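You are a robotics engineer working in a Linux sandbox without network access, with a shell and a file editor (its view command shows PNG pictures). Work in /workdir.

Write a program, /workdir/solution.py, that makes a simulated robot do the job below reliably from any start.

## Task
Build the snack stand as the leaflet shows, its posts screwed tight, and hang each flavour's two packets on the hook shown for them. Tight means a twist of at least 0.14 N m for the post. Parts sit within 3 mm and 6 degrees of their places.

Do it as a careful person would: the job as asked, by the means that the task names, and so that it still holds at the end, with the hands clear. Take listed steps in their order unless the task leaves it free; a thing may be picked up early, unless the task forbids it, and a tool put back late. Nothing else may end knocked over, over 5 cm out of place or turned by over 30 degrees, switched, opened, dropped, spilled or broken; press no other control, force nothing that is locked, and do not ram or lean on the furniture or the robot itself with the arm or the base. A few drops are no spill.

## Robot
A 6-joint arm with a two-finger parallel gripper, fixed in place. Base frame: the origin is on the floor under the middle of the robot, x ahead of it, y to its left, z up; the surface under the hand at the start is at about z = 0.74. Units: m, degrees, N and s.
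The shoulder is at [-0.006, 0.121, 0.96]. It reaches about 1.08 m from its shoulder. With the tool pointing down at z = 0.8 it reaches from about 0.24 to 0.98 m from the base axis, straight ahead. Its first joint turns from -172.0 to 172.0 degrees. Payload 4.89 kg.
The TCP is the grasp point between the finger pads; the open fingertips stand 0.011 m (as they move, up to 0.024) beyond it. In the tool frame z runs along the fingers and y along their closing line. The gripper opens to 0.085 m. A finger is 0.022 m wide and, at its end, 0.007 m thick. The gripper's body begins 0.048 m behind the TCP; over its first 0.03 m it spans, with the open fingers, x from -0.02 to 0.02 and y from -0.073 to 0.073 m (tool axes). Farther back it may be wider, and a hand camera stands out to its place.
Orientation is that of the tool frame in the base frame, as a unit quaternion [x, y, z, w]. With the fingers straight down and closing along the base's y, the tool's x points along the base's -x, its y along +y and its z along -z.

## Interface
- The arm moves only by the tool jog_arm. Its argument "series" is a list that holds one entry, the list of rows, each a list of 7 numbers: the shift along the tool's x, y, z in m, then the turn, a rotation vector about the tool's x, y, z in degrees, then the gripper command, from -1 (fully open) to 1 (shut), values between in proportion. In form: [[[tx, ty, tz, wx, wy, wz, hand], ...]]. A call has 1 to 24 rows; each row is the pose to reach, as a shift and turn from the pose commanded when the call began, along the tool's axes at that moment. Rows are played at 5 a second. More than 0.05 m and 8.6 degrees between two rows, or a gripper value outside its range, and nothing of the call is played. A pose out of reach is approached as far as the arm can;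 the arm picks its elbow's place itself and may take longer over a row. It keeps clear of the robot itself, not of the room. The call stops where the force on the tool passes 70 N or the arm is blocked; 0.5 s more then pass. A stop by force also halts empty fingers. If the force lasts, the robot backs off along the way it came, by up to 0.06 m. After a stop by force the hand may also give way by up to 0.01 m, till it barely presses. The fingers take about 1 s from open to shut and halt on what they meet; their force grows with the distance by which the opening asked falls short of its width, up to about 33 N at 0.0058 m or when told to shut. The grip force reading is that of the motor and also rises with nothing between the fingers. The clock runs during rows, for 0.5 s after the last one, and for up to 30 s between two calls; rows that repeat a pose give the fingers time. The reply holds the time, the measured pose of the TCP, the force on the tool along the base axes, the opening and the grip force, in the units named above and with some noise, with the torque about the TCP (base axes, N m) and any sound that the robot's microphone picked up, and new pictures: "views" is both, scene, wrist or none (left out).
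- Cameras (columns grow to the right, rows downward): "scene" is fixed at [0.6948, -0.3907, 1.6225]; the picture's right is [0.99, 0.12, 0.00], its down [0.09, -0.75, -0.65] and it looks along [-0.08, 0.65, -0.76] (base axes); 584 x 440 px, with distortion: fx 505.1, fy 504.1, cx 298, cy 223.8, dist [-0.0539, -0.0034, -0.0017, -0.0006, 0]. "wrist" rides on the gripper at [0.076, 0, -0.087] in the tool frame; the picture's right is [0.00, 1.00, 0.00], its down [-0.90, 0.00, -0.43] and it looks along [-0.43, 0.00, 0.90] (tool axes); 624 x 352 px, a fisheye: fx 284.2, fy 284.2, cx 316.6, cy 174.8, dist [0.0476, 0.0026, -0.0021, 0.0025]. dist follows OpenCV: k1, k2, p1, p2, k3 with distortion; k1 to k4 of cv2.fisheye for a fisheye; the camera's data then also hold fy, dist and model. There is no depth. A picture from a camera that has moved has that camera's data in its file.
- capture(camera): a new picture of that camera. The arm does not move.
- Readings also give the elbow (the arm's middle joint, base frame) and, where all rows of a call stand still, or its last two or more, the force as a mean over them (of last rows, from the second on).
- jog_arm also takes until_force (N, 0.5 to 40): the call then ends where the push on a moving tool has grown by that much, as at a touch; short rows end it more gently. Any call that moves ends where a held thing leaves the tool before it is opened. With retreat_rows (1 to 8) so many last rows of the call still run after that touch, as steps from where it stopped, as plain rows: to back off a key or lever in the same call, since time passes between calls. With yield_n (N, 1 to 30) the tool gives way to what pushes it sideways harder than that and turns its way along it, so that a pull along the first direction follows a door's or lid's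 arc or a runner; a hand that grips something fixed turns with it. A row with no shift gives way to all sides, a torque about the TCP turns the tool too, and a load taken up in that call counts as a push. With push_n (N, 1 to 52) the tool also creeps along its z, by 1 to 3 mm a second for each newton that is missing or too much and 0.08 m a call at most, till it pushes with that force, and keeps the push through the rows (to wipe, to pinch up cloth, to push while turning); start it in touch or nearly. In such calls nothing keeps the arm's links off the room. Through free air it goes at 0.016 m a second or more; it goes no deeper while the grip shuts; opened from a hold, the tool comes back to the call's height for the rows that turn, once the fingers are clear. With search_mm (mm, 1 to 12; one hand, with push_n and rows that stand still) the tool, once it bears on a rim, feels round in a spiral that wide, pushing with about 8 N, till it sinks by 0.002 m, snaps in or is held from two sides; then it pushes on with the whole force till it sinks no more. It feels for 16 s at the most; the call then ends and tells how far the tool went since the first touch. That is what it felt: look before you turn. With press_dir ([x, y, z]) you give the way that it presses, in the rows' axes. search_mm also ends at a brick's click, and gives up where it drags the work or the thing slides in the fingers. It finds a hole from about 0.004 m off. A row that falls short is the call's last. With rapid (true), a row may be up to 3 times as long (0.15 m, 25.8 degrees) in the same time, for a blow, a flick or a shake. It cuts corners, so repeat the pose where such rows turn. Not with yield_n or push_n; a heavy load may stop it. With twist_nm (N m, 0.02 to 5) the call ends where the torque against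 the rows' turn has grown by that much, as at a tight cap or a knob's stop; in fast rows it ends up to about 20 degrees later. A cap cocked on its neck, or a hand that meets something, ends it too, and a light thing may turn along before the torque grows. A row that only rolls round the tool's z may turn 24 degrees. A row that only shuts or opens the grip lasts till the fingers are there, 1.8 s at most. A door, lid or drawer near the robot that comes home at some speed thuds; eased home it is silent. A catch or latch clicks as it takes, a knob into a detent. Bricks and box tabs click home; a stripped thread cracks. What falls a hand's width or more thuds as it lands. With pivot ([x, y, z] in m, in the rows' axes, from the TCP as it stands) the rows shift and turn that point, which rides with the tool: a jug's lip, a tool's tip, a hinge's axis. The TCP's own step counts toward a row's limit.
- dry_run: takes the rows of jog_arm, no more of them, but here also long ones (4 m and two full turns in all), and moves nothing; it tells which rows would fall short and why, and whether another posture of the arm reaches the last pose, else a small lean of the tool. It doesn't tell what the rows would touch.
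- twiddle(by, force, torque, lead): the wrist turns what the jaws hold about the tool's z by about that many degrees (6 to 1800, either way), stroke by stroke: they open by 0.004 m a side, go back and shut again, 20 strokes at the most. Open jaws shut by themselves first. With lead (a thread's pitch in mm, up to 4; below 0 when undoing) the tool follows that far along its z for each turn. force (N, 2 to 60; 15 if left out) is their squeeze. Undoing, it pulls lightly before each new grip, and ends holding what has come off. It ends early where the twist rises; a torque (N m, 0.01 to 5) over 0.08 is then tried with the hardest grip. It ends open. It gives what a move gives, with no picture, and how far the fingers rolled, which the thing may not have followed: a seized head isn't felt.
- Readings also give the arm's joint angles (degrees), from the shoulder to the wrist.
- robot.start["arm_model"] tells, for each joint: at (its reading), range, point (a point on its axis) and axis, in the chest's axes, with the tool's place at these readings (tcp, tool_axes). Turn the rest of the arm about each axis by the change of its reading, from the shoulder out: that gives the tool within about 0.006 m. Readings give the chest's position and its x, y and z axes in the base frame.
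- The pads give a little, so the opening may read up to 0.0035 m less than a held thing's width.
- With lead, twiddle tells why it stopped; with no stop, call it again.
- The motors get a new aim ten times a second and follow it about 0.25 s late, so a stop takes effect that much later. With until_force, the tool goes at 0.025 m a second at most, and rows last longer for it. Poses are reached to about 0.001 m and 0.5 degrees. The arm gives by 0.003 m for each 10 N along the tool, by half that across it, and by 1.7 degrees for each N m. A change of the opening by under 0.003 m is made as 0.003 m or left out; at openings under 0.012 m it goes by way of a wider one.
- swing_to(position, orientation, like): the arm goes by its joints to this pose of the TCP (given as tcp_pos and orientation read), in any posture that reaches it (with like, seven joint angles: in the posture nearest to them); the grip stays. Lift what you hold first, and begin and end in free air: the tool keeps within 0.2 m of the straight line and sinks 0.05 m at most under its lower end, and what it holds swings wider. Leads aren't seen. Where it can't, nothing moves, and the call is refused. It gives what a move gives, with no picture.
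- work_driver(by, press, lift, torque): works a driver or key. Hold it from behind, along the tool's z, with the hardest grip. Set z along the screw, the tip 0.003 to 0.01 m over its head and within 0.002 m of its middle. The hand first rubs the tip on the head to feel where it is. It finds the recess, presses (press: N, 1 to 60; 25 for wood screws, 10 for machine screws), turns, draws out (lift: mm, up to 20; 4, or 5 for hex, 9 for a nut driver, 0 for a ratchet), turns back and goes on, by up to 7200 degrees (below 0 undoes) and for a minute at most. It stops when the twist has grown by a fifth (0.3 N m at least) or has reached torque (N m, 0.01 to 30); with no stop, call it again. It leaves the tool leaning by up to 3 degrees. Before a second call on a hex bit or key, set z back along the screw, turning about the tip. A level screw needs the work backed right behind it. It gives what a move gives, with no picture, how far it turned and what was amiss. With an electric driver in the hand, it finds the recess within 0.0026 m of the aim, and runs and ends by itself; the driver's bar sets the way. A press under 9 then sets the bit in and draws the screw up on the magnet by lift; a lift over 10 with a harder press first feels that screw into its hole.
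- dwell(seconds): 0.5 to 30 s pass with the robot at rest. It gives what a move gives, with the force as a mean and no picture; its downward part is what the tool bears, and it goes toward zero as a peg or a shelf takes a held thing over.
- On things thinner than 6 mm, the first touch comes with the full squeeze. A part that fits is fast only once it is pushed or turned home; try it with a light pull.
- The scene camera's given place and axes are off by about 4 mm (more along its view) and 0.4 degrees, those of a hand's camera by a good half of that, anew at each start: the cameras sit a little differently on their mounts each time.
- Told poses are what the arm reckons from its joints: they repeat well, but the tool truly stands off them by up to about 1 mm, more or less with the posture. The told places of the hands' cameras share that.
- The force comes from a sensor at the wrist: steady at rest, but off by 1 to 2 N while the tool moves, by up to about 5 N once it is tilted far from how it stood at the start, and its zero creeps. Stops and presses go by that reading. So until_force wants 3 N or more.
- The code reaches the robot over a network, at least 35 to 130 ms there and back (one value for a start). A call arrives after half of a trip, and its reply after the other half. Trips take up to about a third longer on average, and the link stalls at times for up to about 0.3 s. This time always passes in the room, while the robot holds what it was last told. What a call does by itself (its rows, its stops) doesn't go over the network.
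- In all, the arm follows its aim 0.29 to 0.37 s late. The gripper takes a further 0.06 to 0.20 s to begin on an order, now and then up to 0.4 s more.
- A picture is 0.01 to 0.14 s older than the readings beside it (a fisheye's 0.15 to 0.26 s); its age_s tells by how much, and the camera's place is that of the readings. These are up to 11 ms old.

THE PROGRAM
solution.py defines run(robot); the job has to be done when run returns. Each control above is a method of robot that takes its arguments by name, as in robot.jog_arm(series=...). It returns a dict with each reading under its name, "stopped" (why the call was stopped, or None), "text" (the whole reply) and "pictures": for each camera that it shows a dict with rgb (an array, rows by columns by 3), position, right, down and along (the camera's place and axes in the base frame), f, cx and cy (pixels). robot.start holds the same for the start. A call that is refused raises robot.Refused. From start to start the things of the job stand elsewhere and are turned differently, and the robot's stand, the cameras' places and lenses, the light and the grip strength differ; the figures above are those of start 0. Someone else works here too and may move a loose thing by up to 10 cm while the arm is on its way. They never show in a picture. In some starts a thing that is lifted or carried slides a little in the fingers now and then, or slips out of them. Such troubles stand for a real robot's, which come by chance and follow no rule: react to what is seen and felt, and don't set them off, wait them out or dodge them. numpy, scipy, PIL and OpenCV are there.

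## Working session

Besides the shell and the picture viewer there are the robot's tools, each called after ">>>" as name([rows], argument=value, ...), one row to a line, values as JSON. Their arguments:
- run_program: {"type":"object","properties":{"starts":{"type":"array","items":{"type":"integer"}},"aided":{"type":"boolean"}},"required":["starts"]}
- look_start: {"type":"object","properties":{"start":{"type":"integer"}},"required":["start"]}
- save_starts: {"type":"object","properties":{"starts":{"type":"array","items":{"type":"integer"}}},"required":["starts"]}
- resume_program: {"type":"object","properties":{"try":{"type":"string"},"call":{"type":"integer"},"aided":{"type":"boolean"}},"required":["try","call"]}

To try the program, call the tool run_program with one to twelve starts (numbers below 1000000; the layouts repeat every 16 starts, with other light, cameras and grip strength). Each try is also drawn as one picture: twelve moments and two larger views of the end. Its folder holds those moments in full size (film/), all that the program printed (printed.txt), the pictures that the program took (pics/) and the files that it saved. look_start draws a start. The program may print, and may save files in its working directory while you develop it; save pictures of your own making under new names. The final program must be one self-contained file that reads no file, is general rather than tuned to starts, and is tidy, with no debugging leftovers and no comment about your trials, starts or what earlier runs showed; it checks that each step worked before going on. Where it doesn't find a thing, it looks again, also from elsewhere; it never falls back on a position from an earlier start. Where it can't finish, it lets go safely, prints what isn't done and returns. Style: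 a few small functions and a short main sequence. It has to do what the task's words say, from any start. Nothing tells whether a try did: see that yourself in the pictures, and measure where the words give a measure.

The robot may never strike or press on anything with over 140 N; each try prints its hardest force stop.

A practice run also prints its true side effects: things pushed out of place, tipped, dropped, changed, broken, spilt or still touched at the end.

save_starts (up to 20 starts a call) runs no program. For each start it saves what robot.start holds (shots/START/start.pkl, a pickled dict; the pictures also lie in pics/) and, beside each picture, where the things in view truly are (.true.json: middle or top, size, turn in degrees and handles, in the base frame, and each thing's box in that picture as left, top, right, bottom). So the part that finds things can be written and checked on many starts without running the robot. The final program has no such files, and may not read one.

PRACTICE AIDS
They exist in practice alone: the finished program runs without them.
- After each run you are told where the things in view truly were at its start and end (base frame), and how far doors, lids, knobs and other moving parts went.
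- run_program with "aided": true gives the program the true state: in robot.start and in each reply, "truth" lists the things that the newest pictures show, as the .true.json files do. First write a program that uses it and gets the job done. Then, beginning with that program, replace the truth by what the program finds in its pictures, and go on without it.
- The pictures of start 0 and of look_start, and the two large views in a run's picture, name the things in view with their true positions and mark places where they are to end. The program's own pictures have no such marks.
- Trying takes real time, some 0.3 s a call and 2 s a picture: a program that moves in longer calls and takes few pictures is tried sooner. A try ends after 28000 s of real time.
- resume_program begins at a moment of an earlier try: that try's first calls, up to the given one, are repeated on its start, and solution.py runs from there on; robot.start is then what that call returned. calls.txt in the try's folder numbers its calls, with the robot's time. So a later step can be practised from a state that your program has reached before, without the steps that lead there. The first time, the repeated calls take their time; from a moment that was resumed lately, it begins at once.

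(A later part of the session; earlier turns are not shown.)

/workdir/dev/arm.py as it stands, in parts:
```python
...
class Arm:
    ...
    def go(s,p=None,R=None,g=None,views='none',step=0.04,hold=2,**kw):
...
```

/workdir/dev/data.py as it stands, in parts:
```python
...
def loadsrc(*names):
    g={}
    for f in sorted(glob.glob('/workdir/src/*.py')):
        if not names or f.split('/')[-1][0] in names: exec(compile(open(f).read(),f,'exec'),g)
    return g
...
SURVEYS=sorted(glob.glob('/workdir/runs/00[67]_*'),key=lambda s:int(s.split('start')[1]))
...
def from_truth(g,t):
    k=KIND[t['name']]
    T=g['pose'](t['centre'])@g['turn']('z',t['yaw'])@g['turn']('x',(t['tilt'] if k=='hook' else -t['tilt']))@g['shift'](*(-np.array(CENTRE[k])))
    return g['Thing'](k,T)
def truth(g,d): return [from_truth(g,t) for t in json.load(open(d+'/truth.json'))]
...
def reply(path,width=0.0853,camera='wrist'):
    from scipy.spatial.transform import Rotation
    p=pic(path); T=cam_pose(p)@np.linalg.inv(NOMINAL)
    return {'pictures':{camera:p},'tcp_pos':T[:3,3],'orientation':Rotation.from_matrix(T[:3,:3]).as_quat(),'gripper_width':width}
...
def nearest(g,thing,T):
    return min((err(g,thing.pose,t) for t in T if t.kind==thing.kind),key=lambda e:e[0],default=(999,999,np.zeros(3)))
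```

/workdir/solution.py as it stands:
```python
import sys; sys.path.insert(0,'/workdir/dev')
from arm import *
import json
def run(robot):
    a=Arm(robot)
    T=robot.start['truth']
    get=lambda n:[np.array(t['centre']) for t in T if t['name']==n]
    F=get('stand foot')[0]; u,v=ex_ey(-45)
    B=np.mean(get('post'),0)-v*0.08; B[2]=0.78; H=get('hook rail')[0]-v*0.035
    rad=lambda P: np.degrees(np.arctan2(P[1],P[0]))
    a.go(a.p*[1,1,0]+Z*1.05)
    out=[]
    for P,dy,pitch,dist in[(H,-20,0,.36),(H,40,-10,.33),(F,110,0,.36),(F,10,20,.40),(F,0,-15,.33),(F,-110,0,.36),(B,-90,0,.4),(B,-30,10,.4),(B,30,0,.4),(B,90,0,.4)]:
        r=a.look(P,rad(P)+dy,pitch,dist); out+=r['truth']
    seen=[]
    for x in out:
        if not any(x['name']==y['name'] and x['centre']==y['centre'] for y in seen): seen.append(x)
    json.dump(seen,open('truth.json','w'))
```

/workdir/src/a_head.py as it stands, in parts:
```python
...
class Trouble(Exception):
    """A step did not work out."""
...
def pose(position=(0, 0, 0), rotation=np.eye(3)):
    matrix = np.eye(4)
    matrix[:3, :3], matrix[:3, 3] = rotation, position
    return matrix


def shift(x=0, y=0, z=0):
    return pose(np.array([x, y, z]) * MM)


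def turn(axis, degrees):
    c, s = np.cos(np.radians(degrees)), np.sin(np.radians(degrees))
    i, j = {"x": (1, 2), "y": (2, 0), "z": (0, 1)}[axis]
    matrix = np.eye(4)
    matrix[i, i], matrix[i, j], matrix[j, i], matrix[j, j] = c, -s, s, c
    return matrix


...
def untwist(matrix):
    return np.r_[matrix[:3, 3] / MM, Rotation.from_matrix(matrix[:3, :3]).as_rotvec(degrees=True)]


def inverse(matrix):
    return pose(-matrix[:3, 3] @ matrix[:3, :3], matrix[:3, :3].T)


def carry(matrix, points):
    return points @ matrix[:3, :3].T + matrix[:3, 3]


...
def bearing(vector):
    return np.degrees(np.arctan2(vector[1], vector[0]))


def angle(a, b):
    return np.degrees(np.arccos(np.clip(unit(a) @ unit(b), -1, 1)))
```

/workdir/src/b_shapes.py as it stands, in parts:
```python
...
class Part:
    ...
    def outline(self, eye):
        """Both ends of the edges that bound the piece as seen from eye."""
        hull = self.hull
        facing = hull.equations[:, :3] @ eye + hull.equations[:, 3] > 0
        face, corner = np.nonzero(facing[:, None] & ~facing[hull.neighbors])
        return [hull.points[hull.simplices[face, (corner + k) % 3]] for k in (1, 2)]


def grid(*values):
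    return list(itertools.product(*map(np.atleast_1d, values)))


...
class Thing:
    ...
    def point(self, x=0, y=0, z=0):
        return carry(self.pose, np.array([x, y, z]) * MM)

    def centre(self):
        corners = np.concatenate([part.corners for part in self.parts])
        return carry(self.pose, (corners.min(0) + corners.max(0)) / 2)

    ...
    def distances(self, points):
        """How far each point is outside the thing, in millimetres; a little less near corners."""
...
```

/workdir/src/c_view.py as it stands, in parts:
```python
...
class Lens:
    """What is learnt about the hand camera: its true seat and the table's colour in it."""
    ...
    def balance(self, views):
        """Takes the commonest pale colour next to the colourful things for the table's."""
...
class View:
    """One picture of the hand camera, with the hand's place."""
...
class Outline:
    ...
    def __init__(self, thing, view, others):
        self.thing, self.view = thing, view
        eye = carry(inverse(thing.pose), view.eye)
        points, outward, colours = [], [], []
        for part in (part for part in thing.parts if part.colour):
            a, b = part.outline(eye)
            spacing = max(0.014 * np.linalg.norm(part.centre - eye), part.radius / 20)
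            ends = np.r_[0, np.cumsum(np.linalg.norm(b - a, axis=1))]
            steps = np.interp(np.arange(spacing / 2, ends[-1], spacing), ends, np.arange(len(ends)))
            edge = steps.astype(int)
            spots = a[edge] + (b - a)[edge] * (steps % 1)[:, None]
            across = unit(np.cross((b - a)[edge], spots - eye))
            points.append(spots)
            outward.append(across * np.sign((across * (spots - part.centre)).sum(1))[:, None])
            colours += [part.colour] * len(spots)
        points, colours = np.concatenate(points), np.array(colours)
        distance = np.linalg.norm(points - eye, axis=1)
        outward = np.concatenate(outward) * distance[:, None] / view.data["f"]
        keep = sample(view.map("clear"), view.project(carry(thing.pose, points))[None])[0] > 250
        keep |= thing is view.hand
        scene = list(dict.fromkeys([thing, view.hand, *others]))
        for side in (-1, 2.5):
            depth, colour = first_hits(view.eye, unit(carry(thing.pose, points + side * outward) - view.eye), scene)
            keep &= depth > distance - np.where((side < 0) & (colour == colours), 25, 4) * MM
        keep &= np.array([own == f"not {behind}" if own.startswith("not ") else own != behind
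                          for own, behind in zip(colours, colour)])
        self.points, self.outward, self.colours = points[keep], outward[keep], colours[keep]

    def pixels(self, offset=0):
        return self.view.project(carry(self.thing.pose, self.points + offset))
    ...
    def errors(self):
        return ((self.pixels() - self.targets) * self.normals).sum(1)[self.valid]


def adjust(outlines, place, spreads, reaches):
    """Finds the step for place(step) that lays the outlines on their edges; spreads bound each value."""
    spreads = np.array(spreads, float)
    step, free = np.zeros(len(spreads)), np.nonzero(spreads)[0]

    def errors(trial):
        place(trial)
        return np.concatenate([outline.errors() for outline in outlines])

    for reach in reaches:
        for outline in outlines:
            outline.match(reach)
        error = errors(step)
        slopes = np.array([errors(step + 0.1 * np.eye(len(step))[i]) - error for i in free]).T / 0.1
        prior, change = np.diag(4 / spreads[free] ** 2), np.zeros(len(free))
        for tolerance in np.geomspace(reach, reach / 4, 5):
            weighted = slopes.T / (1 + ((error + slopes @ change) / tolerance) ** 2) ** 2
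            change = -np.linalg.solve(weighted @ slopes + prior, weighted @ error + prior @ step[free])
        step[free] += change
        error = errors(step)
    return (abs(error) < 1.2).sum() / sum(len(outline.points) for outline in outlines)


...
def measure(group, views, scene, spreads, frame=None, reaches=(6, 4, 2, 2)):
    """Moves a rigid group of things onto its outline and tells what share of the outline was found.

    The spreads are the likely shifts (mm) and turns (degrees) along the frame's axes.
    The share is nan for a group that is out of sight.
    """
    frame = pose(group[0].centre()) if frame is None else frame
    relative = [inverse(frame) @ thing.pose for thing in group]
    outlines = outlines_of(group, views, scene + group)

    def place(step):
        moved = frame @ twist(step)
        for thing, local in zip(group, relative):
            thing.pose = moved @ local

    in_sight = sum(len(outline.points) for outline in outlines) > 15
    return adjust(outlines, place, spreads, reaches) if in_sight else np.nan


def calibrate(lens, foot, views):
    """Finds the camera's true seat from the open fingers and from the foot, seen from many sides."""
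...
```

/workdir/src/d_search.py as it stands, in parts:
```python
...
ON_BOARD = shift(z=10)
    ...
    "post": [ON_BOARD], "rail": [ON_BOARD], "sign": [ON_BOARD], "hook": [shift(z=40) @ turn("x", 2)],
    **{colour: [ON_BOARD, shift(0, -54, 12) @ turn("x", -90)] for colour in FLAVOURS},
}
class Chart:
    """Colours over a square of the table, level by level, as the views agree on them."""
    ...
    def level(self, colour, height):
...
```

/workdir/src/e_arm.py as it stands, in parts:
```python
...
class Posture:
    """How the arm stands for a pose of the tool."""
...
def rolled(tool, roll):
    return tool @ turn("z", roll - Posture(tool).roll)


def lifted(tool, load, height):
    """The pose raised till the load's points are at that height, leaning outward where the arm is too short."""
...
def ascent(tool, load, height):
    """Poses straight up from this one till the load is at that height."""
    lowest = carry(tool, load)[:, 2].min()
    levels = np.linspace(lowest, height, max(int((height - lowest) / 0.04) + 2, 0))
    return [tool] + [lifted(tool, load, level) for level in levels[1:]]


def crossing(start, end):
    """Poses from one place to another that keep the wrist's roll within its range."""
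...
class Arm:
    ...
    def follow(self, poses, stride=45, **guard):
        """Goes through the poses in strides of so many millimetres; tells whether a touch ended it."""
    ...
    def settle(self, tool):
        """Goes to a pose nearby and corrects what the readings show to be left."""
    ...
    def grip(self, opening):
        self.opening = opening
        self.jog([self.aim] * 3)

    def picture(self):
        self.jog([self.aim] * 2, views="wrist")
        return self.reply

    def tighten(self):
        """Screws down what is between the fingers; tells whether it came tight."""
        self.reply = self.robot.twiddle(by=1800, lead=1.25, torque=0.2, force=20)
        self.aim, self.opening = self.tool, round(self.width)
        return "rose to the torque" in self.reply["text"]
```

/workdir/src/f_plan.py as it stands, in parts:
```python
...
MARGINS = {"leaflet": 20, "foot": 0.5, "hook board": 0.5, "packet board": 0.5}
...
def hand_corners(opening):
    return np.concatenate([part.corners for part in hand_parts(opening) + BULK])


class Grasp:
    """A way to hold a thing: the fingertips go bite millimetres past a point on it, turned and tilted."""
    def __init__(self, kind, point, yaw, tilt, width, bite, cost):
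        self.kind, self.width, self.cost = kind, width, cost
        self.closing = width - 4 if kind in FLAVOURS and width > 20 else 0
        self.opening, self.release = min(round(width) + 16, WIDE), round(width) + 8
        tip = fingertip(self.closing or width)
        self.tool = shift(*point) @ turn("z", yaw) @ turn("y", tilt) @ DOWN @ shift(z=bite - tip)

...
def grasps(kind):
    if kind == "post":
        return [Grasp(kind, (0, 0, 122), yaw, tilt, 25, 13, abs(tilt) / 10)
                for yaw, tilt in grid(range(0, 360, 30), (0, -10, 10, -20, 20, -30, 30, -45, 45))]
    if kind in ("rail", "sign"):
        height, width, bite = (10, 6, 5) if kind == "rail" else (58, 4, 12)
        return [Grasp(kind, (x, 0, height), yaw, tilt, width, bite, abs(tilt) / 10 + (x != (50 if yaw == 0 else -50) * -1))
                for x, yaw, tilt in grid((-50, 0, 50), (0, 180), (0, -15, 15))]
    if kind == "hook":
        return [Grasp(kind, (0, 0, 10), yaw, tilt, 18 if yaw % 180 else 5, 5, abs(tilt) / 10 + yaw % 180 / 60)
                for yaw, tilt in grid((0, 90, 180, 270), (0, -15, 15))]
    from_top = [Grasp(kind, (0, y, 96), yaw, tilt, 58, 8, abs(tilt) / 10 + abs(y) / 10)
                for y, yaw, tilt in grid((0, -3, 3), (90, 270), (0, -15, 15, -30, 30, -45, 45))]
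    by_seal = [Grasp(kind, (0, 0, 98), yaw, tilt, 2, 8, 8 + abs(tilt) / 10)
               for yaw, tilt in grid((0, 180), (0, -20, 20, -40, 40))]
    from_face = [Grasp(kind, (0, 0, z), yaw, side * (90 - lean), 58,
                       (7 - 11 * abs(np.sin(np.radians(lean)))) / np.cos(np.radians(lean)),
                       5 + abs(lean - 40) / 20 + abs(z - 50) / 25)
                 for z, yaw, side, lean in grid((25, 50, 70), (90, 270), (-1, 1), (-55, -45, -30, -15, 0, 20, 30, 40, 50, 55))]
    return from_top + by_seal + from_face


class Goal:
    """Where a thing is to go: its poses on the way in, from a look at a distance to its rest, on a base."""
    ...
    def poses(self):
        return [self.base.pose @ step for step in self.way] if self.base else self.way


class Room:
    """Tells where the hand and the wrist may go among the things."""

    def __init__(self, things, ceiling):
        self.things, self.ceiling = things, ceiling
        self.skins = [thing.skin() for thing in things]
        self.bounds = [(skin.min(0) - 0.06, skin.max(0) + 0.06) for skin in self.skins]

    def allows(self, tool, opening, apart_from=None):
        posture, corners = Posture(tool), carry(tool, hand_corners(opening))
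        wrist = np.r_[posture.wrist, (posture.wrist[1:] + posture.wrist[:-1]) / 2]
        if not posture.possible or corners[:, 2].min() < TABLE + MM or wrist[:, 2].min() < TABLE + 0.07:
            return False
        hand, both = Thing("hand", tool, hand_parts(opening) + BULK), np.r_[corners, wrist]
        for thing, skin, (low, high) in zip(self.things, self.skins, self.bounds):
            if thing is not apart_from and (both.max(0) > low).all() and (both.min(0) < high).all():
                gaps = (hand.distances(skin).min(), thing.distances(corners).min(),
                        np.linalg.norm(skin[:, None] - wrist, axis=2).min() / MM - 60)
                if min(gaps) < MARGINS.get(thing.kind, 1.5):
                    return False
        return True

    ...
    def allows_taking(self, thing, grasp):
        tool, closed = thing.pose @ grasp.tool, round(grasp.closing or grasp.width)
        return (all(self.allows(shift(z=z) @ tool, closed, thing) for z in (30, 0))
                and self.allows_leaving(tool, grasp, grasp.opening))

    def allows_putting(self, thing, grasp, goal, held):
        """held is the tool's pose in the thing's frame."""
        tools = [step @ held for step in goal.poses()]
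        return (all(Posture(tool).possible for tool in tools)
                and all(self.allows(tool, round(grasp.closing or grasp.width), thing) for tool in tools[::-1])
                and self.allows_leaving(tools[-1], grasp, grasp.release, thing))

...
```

```bash
cd /workdir; python3 - <<'E'
def sub(f,a,b):
    s=open(f).read(); assert s.count(a)==1,(f,a,s.count(a)); open(f,'w').write(s.replace(a,b))
f='src/c_view.py'
sub(f,"points, outward, colours = [], [], []","points, outward, owners = [], [], []")
sub(f,"            colours += [part.colour] * len(spots)\n","            owners += [part] * len(spots)\n")
sub(f,"points, colours = np.concatenate(points), np.array(colours)","points, colours = np.concatenate(points), np.array([part.colour for part in owners])")
sub(f,"self.points, self.outward, self.colours = points[keep], outward[keep], colours[keep]\n","self.points, self.outward, self.colours = points[keep], outward[keep], colours[keep]\n        self.owners = np.array([id(part) for part in owners])[keep]\n")
sub(f,'''    return (abs(error) < 1.2).sum() / sum(len(outline.points) for outline in outlines)
''','''

def found_share(outlines):
    """How much of the outlines lies on edges; small parts count as much as large ones."""
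    owners, counts = np.unique(np.concatenate([outline.owners for outline in outlines]), return_counts=True)
    hits = np.concatenate([outline.owners[outline.valid][abs(outline.errors()) < 1.2] for outline in outlines])
    return np.average((hits == owners[:, None]).sum(1) / counts, weights=np.minimum(counts, 15))
''')
sub(f,'''        error = errors(step)


def found''','''        place(step)


def found''')
sub(f,'''    in_sight = sum(len(outline.points) for outline in outlines) > 15
    return adjust(outlines, place, spreads, reaches) if in_sight else np.nan
''','''    if sum(len(outline.points) for outline in outlines) < 15:
        return np.nan
    adjust(outlines, place, spreads, reaches)
    return found_share(outlines)
''')
f='src/d_search.py'
sub(f,'[ON_BOARD, shift(0, -54, 12) @ turn("x", -90)]','[shift(z=5), shift(0, -54, 12) @ turn("x", -90)]')
open(f,'a').write('''

FIXTURES = ("packet board", "hook board", "leaflet")
LEVEL = (10, 10, 0, 0, 0, 10)
SURE, LIKELY = 0.7, 0.45


def overlaps(thing, others):
    skin = thing.skin()
    return any((other.distances(skin) < 2).mean() > 0.2 for other in others if other.kind not in FIXTURES + ("foot",))


def fit(thing, views, scene):
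    """Settles a guess on its outline and tells the share found."""
    spreads = LEVEL if thing.kind in FIXTURES + ("foot",) else (10, 10, 5, 5, 5, 10) if thing.kind in FLAVOURS else (10, 10, 3, 1, 1, 10)
    measure([thing], views, scene, spreads)
    return measure([thing], views, scene, spreads, reaches=(3, 2))


def find(kind, count, chart, known):
    """Up to count things of a kind that fit the pictures and are none of the known ones."""
    found, fair = [], []
    guesses = (Thing(kind, where) for _, where in itertools.islice(chart.guesses(kind), 100)
               if kind not in FIXTURES or angle(where[:3, 1], where[:3, 3] * (1, 1, 0)) < 90)
    for thing in itertools.islice((thing for thing in guesses if not overlaps(thing, known + found)), 6 + 2 * count):
        share = fit(thing, chart.views, known + found)
        if share > SURE and not overlaps(thing, known + found):
            found.append(thing)
        elif share > LIKELY:
            fair.append((share, thing))
        if len(found) == count:
            break
    for _, thing in sorted(fair, key=lambda pair: -pair[0]):
        if len(found) < count and not overlaps(thing, known + found):
            found.append(thing)
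    return found
''')
f='src/f_plan.py'
sub(f,'''        return [Grasp(kind, (x, 0, height), yaw, tilt, width, bite, abs(tilt) / 10 + (x != (50 if yaw == 0 else -50) * -1))
                for x, yaw, tilt in grid((-50, 0, 50), (0, 180), (0, -15, 15))]''','''        return [Grasp(kind, (x if yaw else -x, 0, height), yaw, tilt, width, bite, abs(tilt) / 10 + (50 - x) / 25)
                for x, yaw, tilt in grid((50, 0, -50), (0, 180), (0, -15, 15))]''')
sub(f,'round(width) + 8\n','max(round(width) + 8, 14)\n')
sub(f,'''    def __init__(self, things, ceiling):
        self.things, self.ceiling = things, ceiling
        self.skins = [thing.skin() for thing in things]
''','''    def __init__(self, stand, others, ceiling):
        self.things, self.others, self.ceiling = stand + others, others, ceiling
        self.margins = [-1 if thing.kind in FLAVOURS and thing in stand else MARGINS.get(thing.kind, 1.5)
                        for thing in self.things]
        self.skins = [thing.skin() for thing in self.things]
''')
sub(f,"for thing, skin, (low, high) in zip(self.things, self.skins, self.bounds):","for thing, margin, skin, (low, high) in zip(self.things, self.margins, self.skins, self.bounds):")
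sub(f,"if min(gaps) < MARGINS.get(thing.kind, 1.5):","if min(gaps) < margin:")
sub(f,'''        return (all(Posture(tool).possible for tool in tools)
''','''        swept = np.concatenate([Thing(thing.kind, step).skin() for step in goal.poses()[:2]])
        return (all(Posture(tool).possible for tool in tools)
                and all(other.distances(swept).min() > 3 for other in self.others if other is not thing)
''')
E
cat > src/g_bench.py <<'E'


# ---------------------------------------------------------------- keeping track of the things

COUNTS = {**dict.fromkeys(FIXTURES, 1), "post": 2, "rail": 1, "sign": 1, "hook": 3, **dict.fromkeys(FLAVOURS, 2)}
# Where the camera looks from on a tour: (yaw, pitch, distance) for each of three things.
TOUR = {"hook board": [(-20, 0, 0.37), (40, -10, 0.35)],
        "foot": [(110, 0, 0.36), (10, 20, 0.4), (0, -15, 0.33), (-110, 0, 0.36)],
        "packet board": [(-90, 0, 0.42), (-30, 10, 0.42), (30, 0, 0.42), (90, 0, 0.42)]}
GONE = 0.35


class Bench:
    """The things on the table as last seen, and the hand that moves among them."""

    def __init__(self, robot):
        self.arm, self.lens = Arm(robot), Lens()
        self.stand, self.others = [], []  # the stand begins with its foot
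        self.held = self.grasp = self.hold = self.table = None

    @property
    def things(self):
        return self.stand + self.others

    def missing(self):
        counts = {kind: count - sum(thing.kind == kind for thing in self.things) for kind, count in COUNTS.items()}
        return {kind: count for kind, count in counts.items() if count > 0}

    def ceiling(self):
        """The height above which everything but the leaflet is cleared."""
        return TABLE + (0.26 if any(thing.kind == "sign" for thing in self.stand) else 0.205)

    def room(self):
        return Room(self.stand, self.others, self.ceiling())

    def load(self):
        """Points of the hand and of what it holds, in the tool's frame."""
        corners = [carry(inverse(self.hold), part.corners) for part in self.held.parts] if self.held else []
        return np.concatenate([hand_corners(self.arm.opening), *corners])

    def rise(self):
        self.arm.follow(ascent(self.arm.aim, self.load(), self.ceiling()), stride=30)

    def travel(self, tool, opening=None, descend=True):
        """Goes up, across above everything, and down to the pose."""
        self.rise()
        self.arm.opening = opening or self.arm.opening
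        load, height = self.load(), self.ceiling()
        down = ascent(lifted(tool, load, 0), load, height)[::-1]
        self.arm.follow([lifted(step, load, height) for step in crossing(self.arm.aim, down[0])])
        if descend:
            self.arm.follow(down, stride=30)

    def look(self):
        view = View(self.arm.picture(), self.lens)
        if self.held:
            self.held.pose = view.hand.pose @ inverse(self.hold)
        return view

    def view(self, target, yaw, pitch, distance):
        """A picture of a point, taken toward the bearing yaw."""
        tool = turn("z", yaw) @ DOWN @ turn("y", -pitch)
        tool[:3, 3] = target - tool[:3, :3] @ (np.array([-0.43, 0, 0.903]) * distance + (0.076, 0, -0.087))
        self.travel(rolled(tool, np.clip(Posture(tool).roll, -150, 150)), WIDE, descend=False)
        return self.look()

    def tour(self, turned=0):
        views = []
        for kind, stations in TOUR.items():
            for thing in (thing for thing in self.things if thing.kind == kind):
                target = thing.point(z=25)
                views += [self.view(target, bearing(target) + yaw + turned, *rest) for yaw, *rest in stations]
        return views

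    def survey(self):
        """Finds the foot and the boards from high up, then everything from nearer by."""
        views = []
        for bearings in ((60, 20, -20), (-60, 0, 40, 100)):
            views += [self.view(carry(turn("z", yaw), np.array([0.75, 0, TABLE])), yaw, 5, 0.58) for yaw in bearings]
            self.lens.balance(views)
            chart = Chart(views, (0.3, 0), 1.0)
            self.stand = find("foot", 1, chart, [])
            self.others = [thing for kind in FIXTURES[:2] for thing in find(kind, 1, chart, self.stand)]
            if len(self.things) == 3:
                break
        if not self.stand:
            raise Trouble("the foot is nowhere to be seen")
        views = self.tour()
        self.lens.balance(views)
        calibrate(self.lens, self.stand[0], views)
        self.others, self.table = [], Chart(views, self.stand[0].point(), 0.62)
        self.search(self.table)
        self.locate_stand(self.table)
        if self.missing():
            self.search(Chart(self.tour(turned=35), self.stand[0].point(), 0.7))

    def search(self, chart):
        for kind, count in self.missing().items():
            self.others += find(kind, count, chart, self.things)

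    def locate_stand(self, chart):
        """Sets the stand, with all that is on it, where and which way round it fits best."""
        relative = [inverse(self.stand[0].pose) @ thing.pose for thing in self.stand]
        places, trials = [self.stand[0].pose] + [where for _, where in itertools.islice(chart.guesses("foot"), 1)], []
        for place, yaw in itertools.product(places, (0, 180)):
            group = [Thing(thing.kind, place @ turn("z", yaw) @ local) for thing, local in zip(self.stand, relative)]
            trials.append((np.nan_to_num(measure(group, chart.views, self.others, LEVEL)), group))
        share, group = max(trials, key=lambda trial: trial[0])
        if share < GONE:
            raise Trouble("the stand is nowhere to be seen")
        for thing, twin in zip(self.stand, group):
            thing.pose = twin.pose

    def is_gone(self, thing, views):
        """Whether the views should show the thing where it was, and do not."""
        scene = [other for other in self.things if other is not thing]
        return measure([Thing(thing.kind, thing.pose)], views, scene, (4, 4, 1, 1, 1, 4)) < GONE

    def review(self, place):
        """Looks round a place, and then further, for whatever is no longer where it was."""
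        place = np.r_[place[:2], TABLE + 0.02]
        for wide in (False, True):
            views = self.tour(turned=35) if wide else [
                self.view(place, bearing(place) + yaw, 0, 0.4) for yaw in (-80, 0, 80)]
            chart = Chart(views, self.stand[0].point(), 0.7) if wide else Chart(views, place, 0.33)
            self.others = [thing for thing in self.others if not self.is_gone(thing, views)]
            if np.linalg.norm(self.stand[0].point() - place) < 0.25 or wide:
                self.locate_stand(chart)
            self.search(chart)
            if not self.missing():
                break

    def parkings(self, thing):
        """Goals on the bare table, well within reach and away from the stand."""
        chart = self.table
        bare = (cv2.blur(chart.level("table", 0), (5, 5)) > 130).astype(np.uint8)
        for other in self.things:
            if other is not thing:
                cells = cv2.convexHull(((other.skin()[:, 1::-1] - chart.corner[::-1]) / chart.CELL).astype(np.int32))
                cv2.fillConvexPoly(bare, cells, 0)
                cv2.polylines(bare, [cells], True, 0, 40 if other.kind == "foot" else 1)
        gaps = cv2.distanceTransform(bare, cv2.DIST_L2, 5) * chart.CELL
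        spots = chart.corner + np.argwhere(gaps[::6, ::6] > 0.03) * 6 * chart.CELL
        spots = spots[abs(np.linalg.norm(spots, axis=1) - 0.66) < 0.17]
        goals = []
        for (cost, rest), yaw in itertools.product(PARKED[thing.kind], range(0, 360, 30)):
            turned = turn("z", yaw) @ rest
            cells = ((spots[:, None] + Thing(thing.kind, turned).skin()[::7, :2] - chart.corner) / chart.CELL).astype(int)
            room = gaps[tuple(np.clip(cells, 0, chart.size - 1).T)].min(0)
            costs = np.linalg.norm(spots - self.stand[0].point()[:2], axis=1) - 10 * np.minimum(room, 0.05) + 0.5
            goals += [Goal([pose([*spots[i], TABLE + z * MM]) @ turned for z in (50, 8, 0)], cost=cost + costs[i])
                      for i in np.argsort(costs)[[0, 12]] if room[i] > 0.02]
        return goals


PARKED = {"post": [(0, shift())], "rail": [(0, shift())], "sign": [(0, shift())], "hook": [(0, shift(z=19))],
          **{colour: [(0, shift()), (10, shift(0, -54, 8.5) @ turn("x", -90)), (10, shift(0, 54, 8.5) @ turn("x", 90))]
             for colour in FLAVOURS}}
E
cat > src/h_job.py <<'E'


# ---------------------------------------------------------------- handling

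NUDGES = [(0, 0), (0, 1), (0, -1), (1.5, 0), (-1.5, 0), (1.5, 2), (-1.5, -2), (-1.5, 2), (1.5, -2)]


def reach_for(bench, thing, grasp):
    """Brings the open fingers round a thing, after seeing that it and its neighbours are still there."""
    arm, group = bench.arm, bench.stand if thing in bench.stand else [thing]
    bench.travel(thing.pose @ grasp.tool @ grasp.back, grasp.opening, descend=False)
    views = [bench.look()]
    near = [other for other in bench.others if np.linalg.norm(other.centre() - thing.centre()) < 0.15]
    if any(bench.is_gone(other, views) for other in near):
        raise Trouble(f"something at the {thing.kind} is not where it was")
    bench.travel(thing.pose @ grasp.tool @ grasp.back)
    spreads = LEVEL if thing in bench.stand else (8, 8, 0.3, 0.5, 0.5, 8)
    if not measure(group, [bench.look()], bench.things, spreads) > GONE:
        raise Trouble(f"the {thing.kind} is not where it was")
    arm.settle(thing.pose @ grasp.tool @ grasp.back)
    if arm.follow([thing.pose @ grasp.tool], stride=4, until_force=4):
        draw_back(bench, grasp)
        raise Trouble(f"the fingers met something at the {thing.kind}")


def draw_back(bench, grasp):
    bench.arm.follow([bench.arm.aim @ grasp.back], stride=10)


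def take(bench, thing, grasp):
    arm = bench.arm
    reach_for(bench, thing, grasp)
    arm.grip(grasp.closing)
    if abs(arm.width - grasp.width + 2) > 3.5:
        arm.grip(grasp.opening)
        draw_back(bench, grasp)
        raise Trouble(f"the fingers did not close on the {thing.kind}")
    bench.held, bench.grasp, bench.hold = thing, grasp, grasp.tool
    if arm.follow([shift(z=30) @ arm.aim], stride=4, until_force=15):
        raise Trouble(f"the {thing.kind} is caught")


def measure_held(bench, view):
    """Sees how the thing sits in the fingers."""
    thing, tool = bench.held, view.hand.pose
    spreads = (3, 0.3, 0.3, 0.3, 0.2, 3 if thing.kind in FLAVOURS else 0.1)
    share = measure([thing], [view], bench.things, spreads, tool)
    bench.hold = inverse(thing.pose) @ tool
    return share


def take_aim(bench, goal):
    """Measures the held thing and its goal in one picture."""
    view = bench.look()
    measure_held(bench, view)
    if goal.base and measure(bench.stand, [view], bench.things, (3, 3, 0, 0, 0, 1)) < GONE:
        raise Trouble("the stand is not where it was")
    if goal.base and goal.base.kind == "hook":
        measure([goal.base], [view], bench.things, (0.5, 0.3, 0.3, 0.5, 0.3, 3), goal.base.pose)


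def put(bench, goal):
    """Feels the held thing into its place, trying again a little aside if it catches, and lets go."""
    arm, thing, grasp = bench.arm, bench.held, bench.grasp
    bench.travel(goal.poses()[0] @ bench.hold)
    for nudge in NUDGES:
        take_aim(bench, goal)
        way = [step @ shift(*nudge) @ bench.hold for step in goal.poses()]
        arm.settle(way[1])
        press = [] if goal.base and goal.base.kind == "hook" else [shift(z=-2) @ way[-1]]
        arm.follow(way[2:] + press, stride=2.5, until_force=4)
        measure_held(bench, bench.look())
        if np.linalg.norm((thing.point() - goal.poses()[-1][:3, 3])) < (6 if thing.kind in FLAVOURS else 3.5) * MM:
            break
        arm.follow(way[1::-1], stride=6)
    else:
        raise Trouble(f"the {thing.kind} does not go in")
    bench.held = None
    arm.grip(grasp.release)
    draw_back(bench, grasp)


def recover(bench, place):
    """After trouble: sets down what is still held, and looks round."""
    arm, thing = bench.arm, bench.held
    if thing:
        arm.grip(bench.grasp.closing)
        if arm.width < bench.grasp.width / 2 or measure_held(bench, bench.look()) < GONE / 2:
            bench.held, place = None, thing.centre()
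            bench.others.remove(thing)
        else:
            room = bench.room()
            goals = sorted(bench.parkings(thing), key=lambda goal: goal.cost)
            goal = next((goal for goal in goals if room.allows_putting(thing, bench.grasp, goal, bench.hold)), None)
            put(bench, goal)
    bench.review(place)


# ---------------------------------------------------------------- the stand

class Seat:
    """A place on the stand. The way in is a list of offsets from it; on is the seat that carries it."""

    def __init__(self, name, kind, place, way, on=None):
        self.name, self.kind, self.place, self.way, self.on = name, kind, place, way, on
        self.thing, self.done = None, False

    def base(self, bench):
        return self.on.thing if self.on else bench.stand[0]

    def goals(self, bench):
        yaws = {"post": range(0, 360, 30), "hook": [0]}.get(self.kind, (0, 180))
        return [Goal([self.place @ shift(0, y, z) @ turn("z", yaw) for y, z in self.way], self.base(bench), self)
                for yaw in yaws]


def leaflet_steps():
    """The seats, step by step as the leaflet shows them."""
    def above(*heights):
        return [(0, height) for height in heights]

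    posts = [Seat(f"{side} post", "post", shift(x, 37.5, 9), above(45, 17, 5)) for side, x in zip(("left", "right"), ENDS)]
    rail = Seat("rail", "rail", shift(0, 37.5, 139), above(55, 41, 0))
    hooks = [Seat(f"hook for the {colour} packets", "hook", shift(x, 37.5, 159), above(40, 26, 0))
             for colour, x in zip(FLAVOURS, SEATS)]
    rounds = [[Seat(f"{which} {colour} packet", colour, shift(0, -out, -107.5),
                    [(out - 110, 7), (out - 92, 7), (out - 80, 6.5), (out - 68, 3.5), (0, 3.5), (0, 1)], hook)
               for colour, hook in zip(FLAVOURS, hooks)] for which, out in (("first", 22), ("second", 46))]
    sign = Seat("sign", "sign", shift(0, 37.5, 159), above(35, 21, 0))
    return [posts[:1], posts[1:], [rail], hooks, *rounds, [sign]]


def inspect(bench, seat, thing, raised=0):
    """Sees from two sides whether the thing sits in the seat."""
    target, facing = thing.point(z=CROWN[thing.kind]), bearing(bench.stand[0].pose[:3, 1])
    views = [bench.view(target, facing + side, 10, 0.25) for side in (-45, 45)]
    measure(bench.stand, views, bench.things, (3, 3, 0, 0, 0, 1))
    share = measure([thing], views, bench.things, (4, 4, 4, 4, 4, 0 if thing.kind == "post" else 4))
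    wanted = seat.base(bench).pose @ seat.place @ shift(z=raised)
    wanted = min((wanted @ turn("z", yaw) for yaw in (0, 180)), key=lambda where: angle(where[:3, 0], thing.pose[:3, 0]))
    error = untwist(inverse(wanted) @ thing.pose)
    far, skew = {"post": (3, 5), "hook": (2.8, 8), "rail": (2.5, 4), "sign": (2.5, 4)}.get(thing.kind, (18, 15))
    if not share > GONE or np.linalg.norm(error[:3]) > far or angle(wanted[:3, 2], thing.pose[:3, 2]) > skew:
        raise Trouble(f"the {seat.name} is not in its place")
    if thing.kind in ("post", "rail", "sign"):
        thing.pose = wanted


CROWN = {"post": 110, "rail": 0, "hook": 0, "sign": 30, **dict.fromkeys(FLAVOURS, 80)}


def screw_tight(bench, seat):
    post, room = seat.thing, bench.room()
    upright = [grasp for grasp in grasps("post") if grasp.cost == 0 and room.allows_taking(post, grasp)]
    if not upright:
        raise Trouble(f"the {seat.name} is out of reach")
    grasp = min(upright, key=lambda grasp: abs(Posture(post.pose @ grasp.tool).roll + 40))
    reach_for(bench, post, grasp)
    tight = any(bench.arm.tighten() for _ in range(5))
    draw_back(bench, grasp)
    if not tight:
        raise Trouble(f"the {seat.name} does not come tight")
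    post.pose = post.pose @ shift(z=-5)
    inspect(bench, seat, post)


def choose(bench, seats):
    """The next move toward filling the seats: straight there if it can be, else by way of the table."""
    room = bench.room()
    choices = [(thing, seat.goals(bench)) for seat in seats for thing in bench.others if thing.kind == seat.kind]
    wanted = list(dict.fromkeys(thing for thing, _ in choices))
    in_the_way = [other for other in bench.others if other.kind in FLAVOURS and other not in wanted
                  and any(np.linalg.norm(other.centre() - thing.centre()) < 0.15 for thing in wanted)]
    return (room.plan(choices) or room.plan([(thing, bench.parkings(thing)) for thing in wanted])
            or room.plan([(thing, bench.parkings(thing)) for thing in in_the_way]))


def clear_foot(bench):
    """Stands the packets that lie on or against the foot on the bare table."""
    for _ in range(8):
        litter = [thing for thing in bench.others if thing.kind in FLAVOURS and bench.stand[0].distances(thing.skin()).min() < 20]
        plan = bench.room().plan([(thing, bench.parkings(thing)) for thing in litter])
        if not plan:
            return
        thing, grasp, goal = plan
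        try:
            take(bench, thing, grasp)
            put(bench, goal)
        except Trouble as trouble:
            print("Looking again:", trouble)
            recover(bench, thing.centre())


def fill(bench, seats):
    """Does one step of the leaflet."""
    for _ in range(4 * len(seats) + 4):
        seats = [seat for seat in seats if not seat.done]
        if not seats:
            return
        thing = seats[0].thing
        try:
            if thing:
                screw_tight(bench, seats[0])
                seats[0].done = True
                continue
            plan = choose(bench, seats)
            if not plan:
                return
            thing, grasp, goal = plan
            take(bench, thing, grasp)
            put(bench, goal)
            if goal.seat:
                inspect(bench, goal.seat, thing, 5 if thing.kind == "post" else 0)
                bench.others.remove(thing)
                bench.stand.append(thing)
                goal.seat.thing, goal.seat.done = thing, thing.kind != "post"
        except Trouble as trouble:
            print("Looking again:", trouble)
            recover(bench, thing.centre())


def run(robot):
    bench, steps = Bench(robot), leaflet_steps()
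    try:
        bench.survey()
        clear_foot(bench)
        for seats in steps:
            fill(bench, seats)
            if not all(seat.done or seat.on for seat in seats):
                break
        bench.rise()
    except (Trouble, robot.Refused) as trouble:
        print("Stopped:", trouble)
    left = [seat.name for seats in steps for seat in seats if not seat.done]
    print("Not done: " + ", ".join(left) if left else "The stand is built and filled.")
E
cat > build.sh <<'E'
#!/bin/bash
# build.sh [dev]: concatenates src into solution.py; "dev" appends the logging shim
cd /workdir; cat src/*.py > solution.py
[ "$1" = dev ] && cat dev/shim.py >> solution.py
python3 -c "import ast;ast.parse(open('solution.py').read())" && wc -l solution.py
E
chmod +x build.sh
cat > dev/shim.py <<'E'


# ================================================================ DEV SHIM (never in the final file)
import sys as _sys, time as _time, pickle as _pickle, traceback as _tb, os as _os
_sys.path.insert(0, '/workdir/dev')
import data as _data
np.set_printoptions(suppress=True, linewidth=220, precision=2)
_G = globals(); _S = dict(n=0, t=0, truth=[], known={}, records=[], log=None, replies={}, last=None)

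def log(*a):
    print(f"[{_S['n']:3d} {_S['t']:4.0f}s cpu{_time.process_time():4.0f}]", *a, file=_S['log'], flush=True)

class _Robot:
    def __init__(s, robot): s._r = robot; s.start = robot.start; s.Refused = robot.Refused
    def __getattr__(s, name):
        def call(**kw):
            r = getattr(s._r, name)(**kw); _S['n'] += 1; _S['t'] = r['time_s']; r['n'] = _S['n']; _S['last'] = r
            if r.get('pictures'):
                _S['replies'][_S['n']] = {k: r[k] for k in ('tcp_pos', 'orientation', 'gripper_width', 'gripper_force', 'time_s')}
                if r.get('truth'):
                    _S['replies'][_S['n']]['truth'] = r['truth']
            if r['stopped'] or name == 'twiddle' or 'sound' in r['text'] or 'heard' in r['text']:
                skip = ('joint angles', 'elbow', 'joints allow', 'chest', 'truth', 'pictures', 'orientation', 'time_s')
                log('  ', name, '|', ' | '.join(l[:150] for l in r['text'].split('\n') if not l.startswith(skip)))
            return r
        return call

def _truth_error(thing, view):
    T = _S['replies'].get(view.n, {}).get('truth')
    if not T: return ''
    e = _data.nearest(_G, thing, [_data.from_truth(_G, t) for t in T if t['name'] in _data.KIND])
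    return f'err {e[2]} {e[1]:.1f}deg'

_view_init = View.__init__
def _vi(self, reply, lens): _view_init(self, reply, lens); self.n = reply.get('n', 0)
View.__init__ = _vi

_measure = measure
def measure(group, views, scene, spreads, frame=None, reaches=(6, 4, 2, 2)):
    before = group[0].pose; f = pose(group[0].centre()) if frame is None else frame
    share = _measure(group, views, scene, spreads, frame, reaches)
    who = _sys._getframe(1).f_code.co_name
    if who != 'fit' or reaches == (3, 2):
        step = untwist(inverse(f) @ group[0].pose @ inverse(before) @ f)
        log(f'    {who} {group[0].kind}x{len(group)} v{[v.n for v in views] if len(views) < 4 else len(views)} share {share:.2f} step {step}', _truth_error(group[0], views[-1]), group[0].centre().round(3).tolist() if who == 'fit' else '')
    if who != 'fit':
        _S['records'].append(dict(who=who, views=[v.n for v in views], seat=views[0].lens.seat, grey=views[0].lens.grey, share=share, before=before, spreads=spreads,
                                  group=[(t.kind, t.pose) for t in group], scene=[(t.kind, t.pose) for t in scene if t not in group]))
    return share

def _wrap(owner, name, text, after=None):
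    old = owner[name] if isinstance(owner, dict) else getattr(owner, name)
    def new(*a, **k):
        if text: log(name, text(*a, **k))
        r = old(*a, **k)
        if after: after(r, *a, **k)
        return r
    owner.__setitem__(name, new) if isinstance(owner, dict) else setattr(owner, name, new)

def _about(t): return f'{t.kind}@{t.centre().round(3).tolist()} up{angle(t.pose[:3, 2], UP):.0f}'
_wrap(_G, 'take', lambda b, t, g: f'{_about(t)} cost {g.cost:.1f} lean {angle(-UP, (t.pose @ g.tool)[:3, 2]):.0f} roll {Posture(t.pose @ g.tool).roll:.0f}',
      lambda r, b, t, g: log('   lifted width', b.arm.width, 'force', b.arm.reply['gripper_force'], b.arm.reply['contact_force']))
_wrap(_G, 'put', lambda b, g: f'{g.seat.name if g.seat else "park"} {g.poses()[-1][:3, 3].round(3).tolist()} up{angle(g.poses()[-1][:3, 2], UP):.0f} lean {angle(-UP, (g.poses()[-1] @ b.hold)[:3, 2]):.0f}')
_wrap(_G, 'recover', lambda b, p: f'{p} <- {_sys.exc_info()[1]}')
_wrap(_G, 'screw_tight', lambda b, s: s.name)
_wrap(Bench, 'search', lambda b, c: str(b.missing()), lambda r, b, c: log('   still missing', b.missing()))
_wrap(_G, 'calibrate', None, lambda r, lens, *a: log('seat', untwist(lens.seat), 'grey', lens.grey))
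_settle = Arm.settle
def _st(self, tool):
    n = _S['n']; _settle(self, tool); log('    settle calls', _S['n'] - n, 'left', untwist(inverse(tool) @ self.tool))
Arm.settle = _st

_run = run
def run(robot):
    _S['log'] = open('log.txt', 'w')
    try: _run(_Robot(robot))
    except Exception: log(_tb.format_exc()); print(_tb.format_exc()[-600:])
    finally:
        log('end'); _pickle.dump((_S['records'], _S['replies']), open('records.pkl', 'wb'))
        print('calls', _S['n'], 'cpu', round(_time.process_time()))
E
./build.sh dev
cat > tmp/t13.py <<'E'
# search thresholds on the survey sets
import sys; sys.path.insert(0,'/workdir/dev')
from data import *
import time
g=loadsrc(); globals().update(g)
np.set_printoptions(suppress=True,linewidth=200,precision=2)
fit0=g['fit']; L=[]
def fit1(t,v,s):
    q=fit0(t,v,s); e=nearest(g,t,T); L.append((t.kind,q,e[0]<6 and e[1]<8)); return q
g['fit']=fit1
class R: start=None
for d in SURVEYS[int(sys.argv[1]):int(sys.argv[2])]:
    rs=survey(d); R.start=rs[0]; b=Bench(R); V=[View(r,b.lens) for r in rs]; b.lens.balance(V); T=truth(g,d); t0=time.process_time(); L.clear()
    F=[t for t in truth(g,d) if t.kind=='foot'][0]; F.pose[2,3]=0.74; F.pose=F.pose@turn('z',180); b.stand=[F]; calibrate(b.lens,F,V)
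    b.table=Chart(V,F.point(),0.62); b.search(b.table); b.locate_stand(b.table)
    E=[nearest(g,t,T) for t in b.things]
    print(d[-7:],round(time.process_time()-t0),b.missing(),'worst',[(t.kind,round(e[0],1),round(e[1],1)) for t,e in zip(b.things,E) if e[0]>3 or e[1]>3],' '.join(f"{k[:2]}{'' if ok else 'X'}{q:.2f}" for k,q,ok in L if not ok or q<.7))
    pickle.dump((b.table.level('table',0),b.table.corner),open(f'tmp/table{d.split("start")[1]}.pkl','wb'))
E
export OMP_NUM_THREADS=1 OPENBLAS_NUM_THREADS=1; python3 tmp/t13.py 0 10 > tmp/o1.txt 2>&1 & python3 tmp/t13.py 10 19; wait; cat tmp/o1.txt
```

```text
1305 solution.py
start10 13 {} worst [('packet board', np.float64(585.5), np.float64(87.1)), ('black', np.float64(0.7), np.float64(18.7))] pa0.68 paX0.68 paX0.46 pa0.67 paX0.54 paX0.33 paX0.12 paX0.52 bl0.64 bl0.67 blX0.14 blX0.15 bl0.64 bl0.65 blX0.13 blX0.03 bl0.63 blX0.75 or0.67 or0.64 or0.58 or0.52 orX0.30 orX0.28 or0.65 orX0.13 or0.58 orX0.12
start11 12 {} worst [] blX0.45 blX0.31 blX0.37 blX0.45 blX0.33 bl0.68 bl0.67 blX0.34 blX0.15 bl0.66 bl0.66 blX0.17 blX0.12 blX0.16 blX0.11 blX0.16 blX0.21 blX0.16 orX0.45 orX0.40
start12 11 {} worst [] bl0.69 bl0.69 bl0.67 bl0.68 blX0.27 blX0.19 blX0.26 blX0.23 blX0.25 blX0.28 blX0.55 orX0.46 orX0.37
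start13 12 {} worst [('orange', np.float64(1.6), np.float64(7.7))] bl0.64 bl0.65 bl0.67 bl0.65 bl0.66 blX0.36 blX0.26 bl0.65 blX0.29 bl0.66 blX0.55 bl0.60 bl0.58 blX0.38 blX0.24 blX0.25 blX0.35 blX0.33 blX0.26 orX0.34
start14 12 {} worst [] bl0.64 bl0.65 blX0.07 blX0.24 blX0.06 blX0.11 blX0.13 blX0.12 blX0.12 orX0.47 orX0.40 or0.66 or0.69 orX0.46 orX0.35 orX0.12 orX0.14 orX0.42
start15 11 {} worst [('orange', np.float64(1.3), np.float64(35.1))] blX0.56 bl0.61 bl0.55 blX0.15 blX0.09 blX0.06 blX0.15 blX0.12 blX0.12 blX0.21 orX0.56 orX0.30 orX0.62 orX0.92
start20 12 {} worst [('orange', np.float64(0.9), np.float64(4.8))] bl0.69 bl0.69 bl0.46 bl0.55 blX0.25 blX0.19 bl0.64 blX0.27 blXnan blX0.30 bl0.60 blX0.38 bl0.60 blX0.25 blX0.10 blX0.10 blX0.07 blX0.13
start26 11 {} worst [('black', np.float64(0.8), np.float64(18.7))] blX0.78 or0.66 orX0.37 or0.69
start31 12 {} worst [('orange', np.float64(1.7), np.float64(35.2))] blX0.55 bl0.70 bl0.65 blX0.33 blX0.41 blX0.48 blX0.51 blX0.39 blX0.41 bl0.53 bl0.54 blX0.13 blX0.10 blX0.05 blX0.13 blX0.08 blX0.14 blX0.08 orX0.62 orX0.89 orX0.53
_start0 13 {} worst [] bl0.68 bl0.69 bl0.65 blX0.34 blX0.40 blX0.35 bl0.58 blX0.18 blX0.11 bl0.60 bl0.58 blX0.14 blX0.15 blX0.12 blX0.16 blX0.13 blX0.09 blX0.16 orX0.46 orX0.30 orX0.38 orX0.37
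_start1 14 {} worst [('sign', np.float64(4.1), np.float64(1.5))] bl0.66 bl0.66 bl0.68 bl0.65 bl0.54 bl0.67 bl0.65 bl0.66 blX0.30 blX0.14 bl0.57 bl0.58 blX0.21 blX0.12 blX0.26 blX0.13 blX0.30 blX0.05 blX0.15 or0.69 or0.69 or0.52 or0.49 orX0.20 or0.65 orX0.26 or0.67 or0.68 orX0.16
_start2 13 {} worst [] bl0.64 bl0.68 bl0.69 bl0.68 blX0.25 blX0.19 blX0.21 bl0.67 blX0.33 bl0.63 bl0.66 blX0.30 blX0.19 blX0.08 blX0.08 blX0.11 blX0.14 blX0.16 orX0.45
_start3 12 {} worst [] bl0.67 bl0.65 bl0.65 blX0.24 blX0.25 blX0.27 blX0.20 bl0.67 blXnan bl0.63 bl0.63 bl0.58 bl0.59 blX0.08 blX0.10 blX0.10 blX0.25 blX0.09 blX0.13 or0.64 or0.65 orX0.23 or0.64 orX0.29 orX0.19 orX0.17 orX0.23 or0.66
_start4 12 {} worst [('orange', np.float64(0.5), np.float64(4.5))] bl0.68 bl0.69 blX0.60 blX0.25 blX0.19 blX0.14 blX0.26 bl0.55 bl0.69 bl0.57 blX0.29
_start5 12 {} worst [] bl0.58 bl0.60 blX0.08 blX0.14 blX0.13 blX0.24 blX0.36 blX0.09 blX0.14 orX0.46 orX0.34 orX0.19 or0.65 orX0.44 orX0.26 or0.66 orX0.35 orX0.17
_start6 12 {} worst [('sign', np.float64(3.1), np.float64(1.4))] blX0.38 or0.60 or0.61 orX0.09 orX0.12 orXnan or0.62 or0.60 orX0.10 orXnan
_start7 13 {} worst [] bl0.55 bl0.54 blX0.36 blX0.20 blX0.14 bl0.55 bl0.43 blXnan blX0.06 bl0.61 bl0.62 bl0.65 bl0.59 blX0.08 blX0.08 blX0.27 blX0.19 blX0.08 blX0.18 or0.64 or0.62 orX0.24 orX0.23 orX0.17 orX0.21 orX0.19 or0.62 or0.60
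_start8 13 {} worst [] blX0.34 blX0.31 blX0.36 bl0.59 bl0.58 blX0.20 blX0.30 blX0.08 blX0.22 orX0.43 orX0.41 orX0.38 or0.65 or0.67 orX0.13 orX0.31 orX0.20 orX0.12
_start9 14 {} worst [] bl0.54 bl0.55 blX0.32 blX0.21 blX0.15 blXnan blX0.05 blX0.01 blX0.04 bl0.68 bl0.69 bl0.67 bl0.64 blX0.20 blX0.08 blX0.23 blX0.25 blX0.18 blX0.06 or0.69 or0.70 or0.70 orX0.12 or0.68 or0.61 or0.67 or0.56 orX0.28
```

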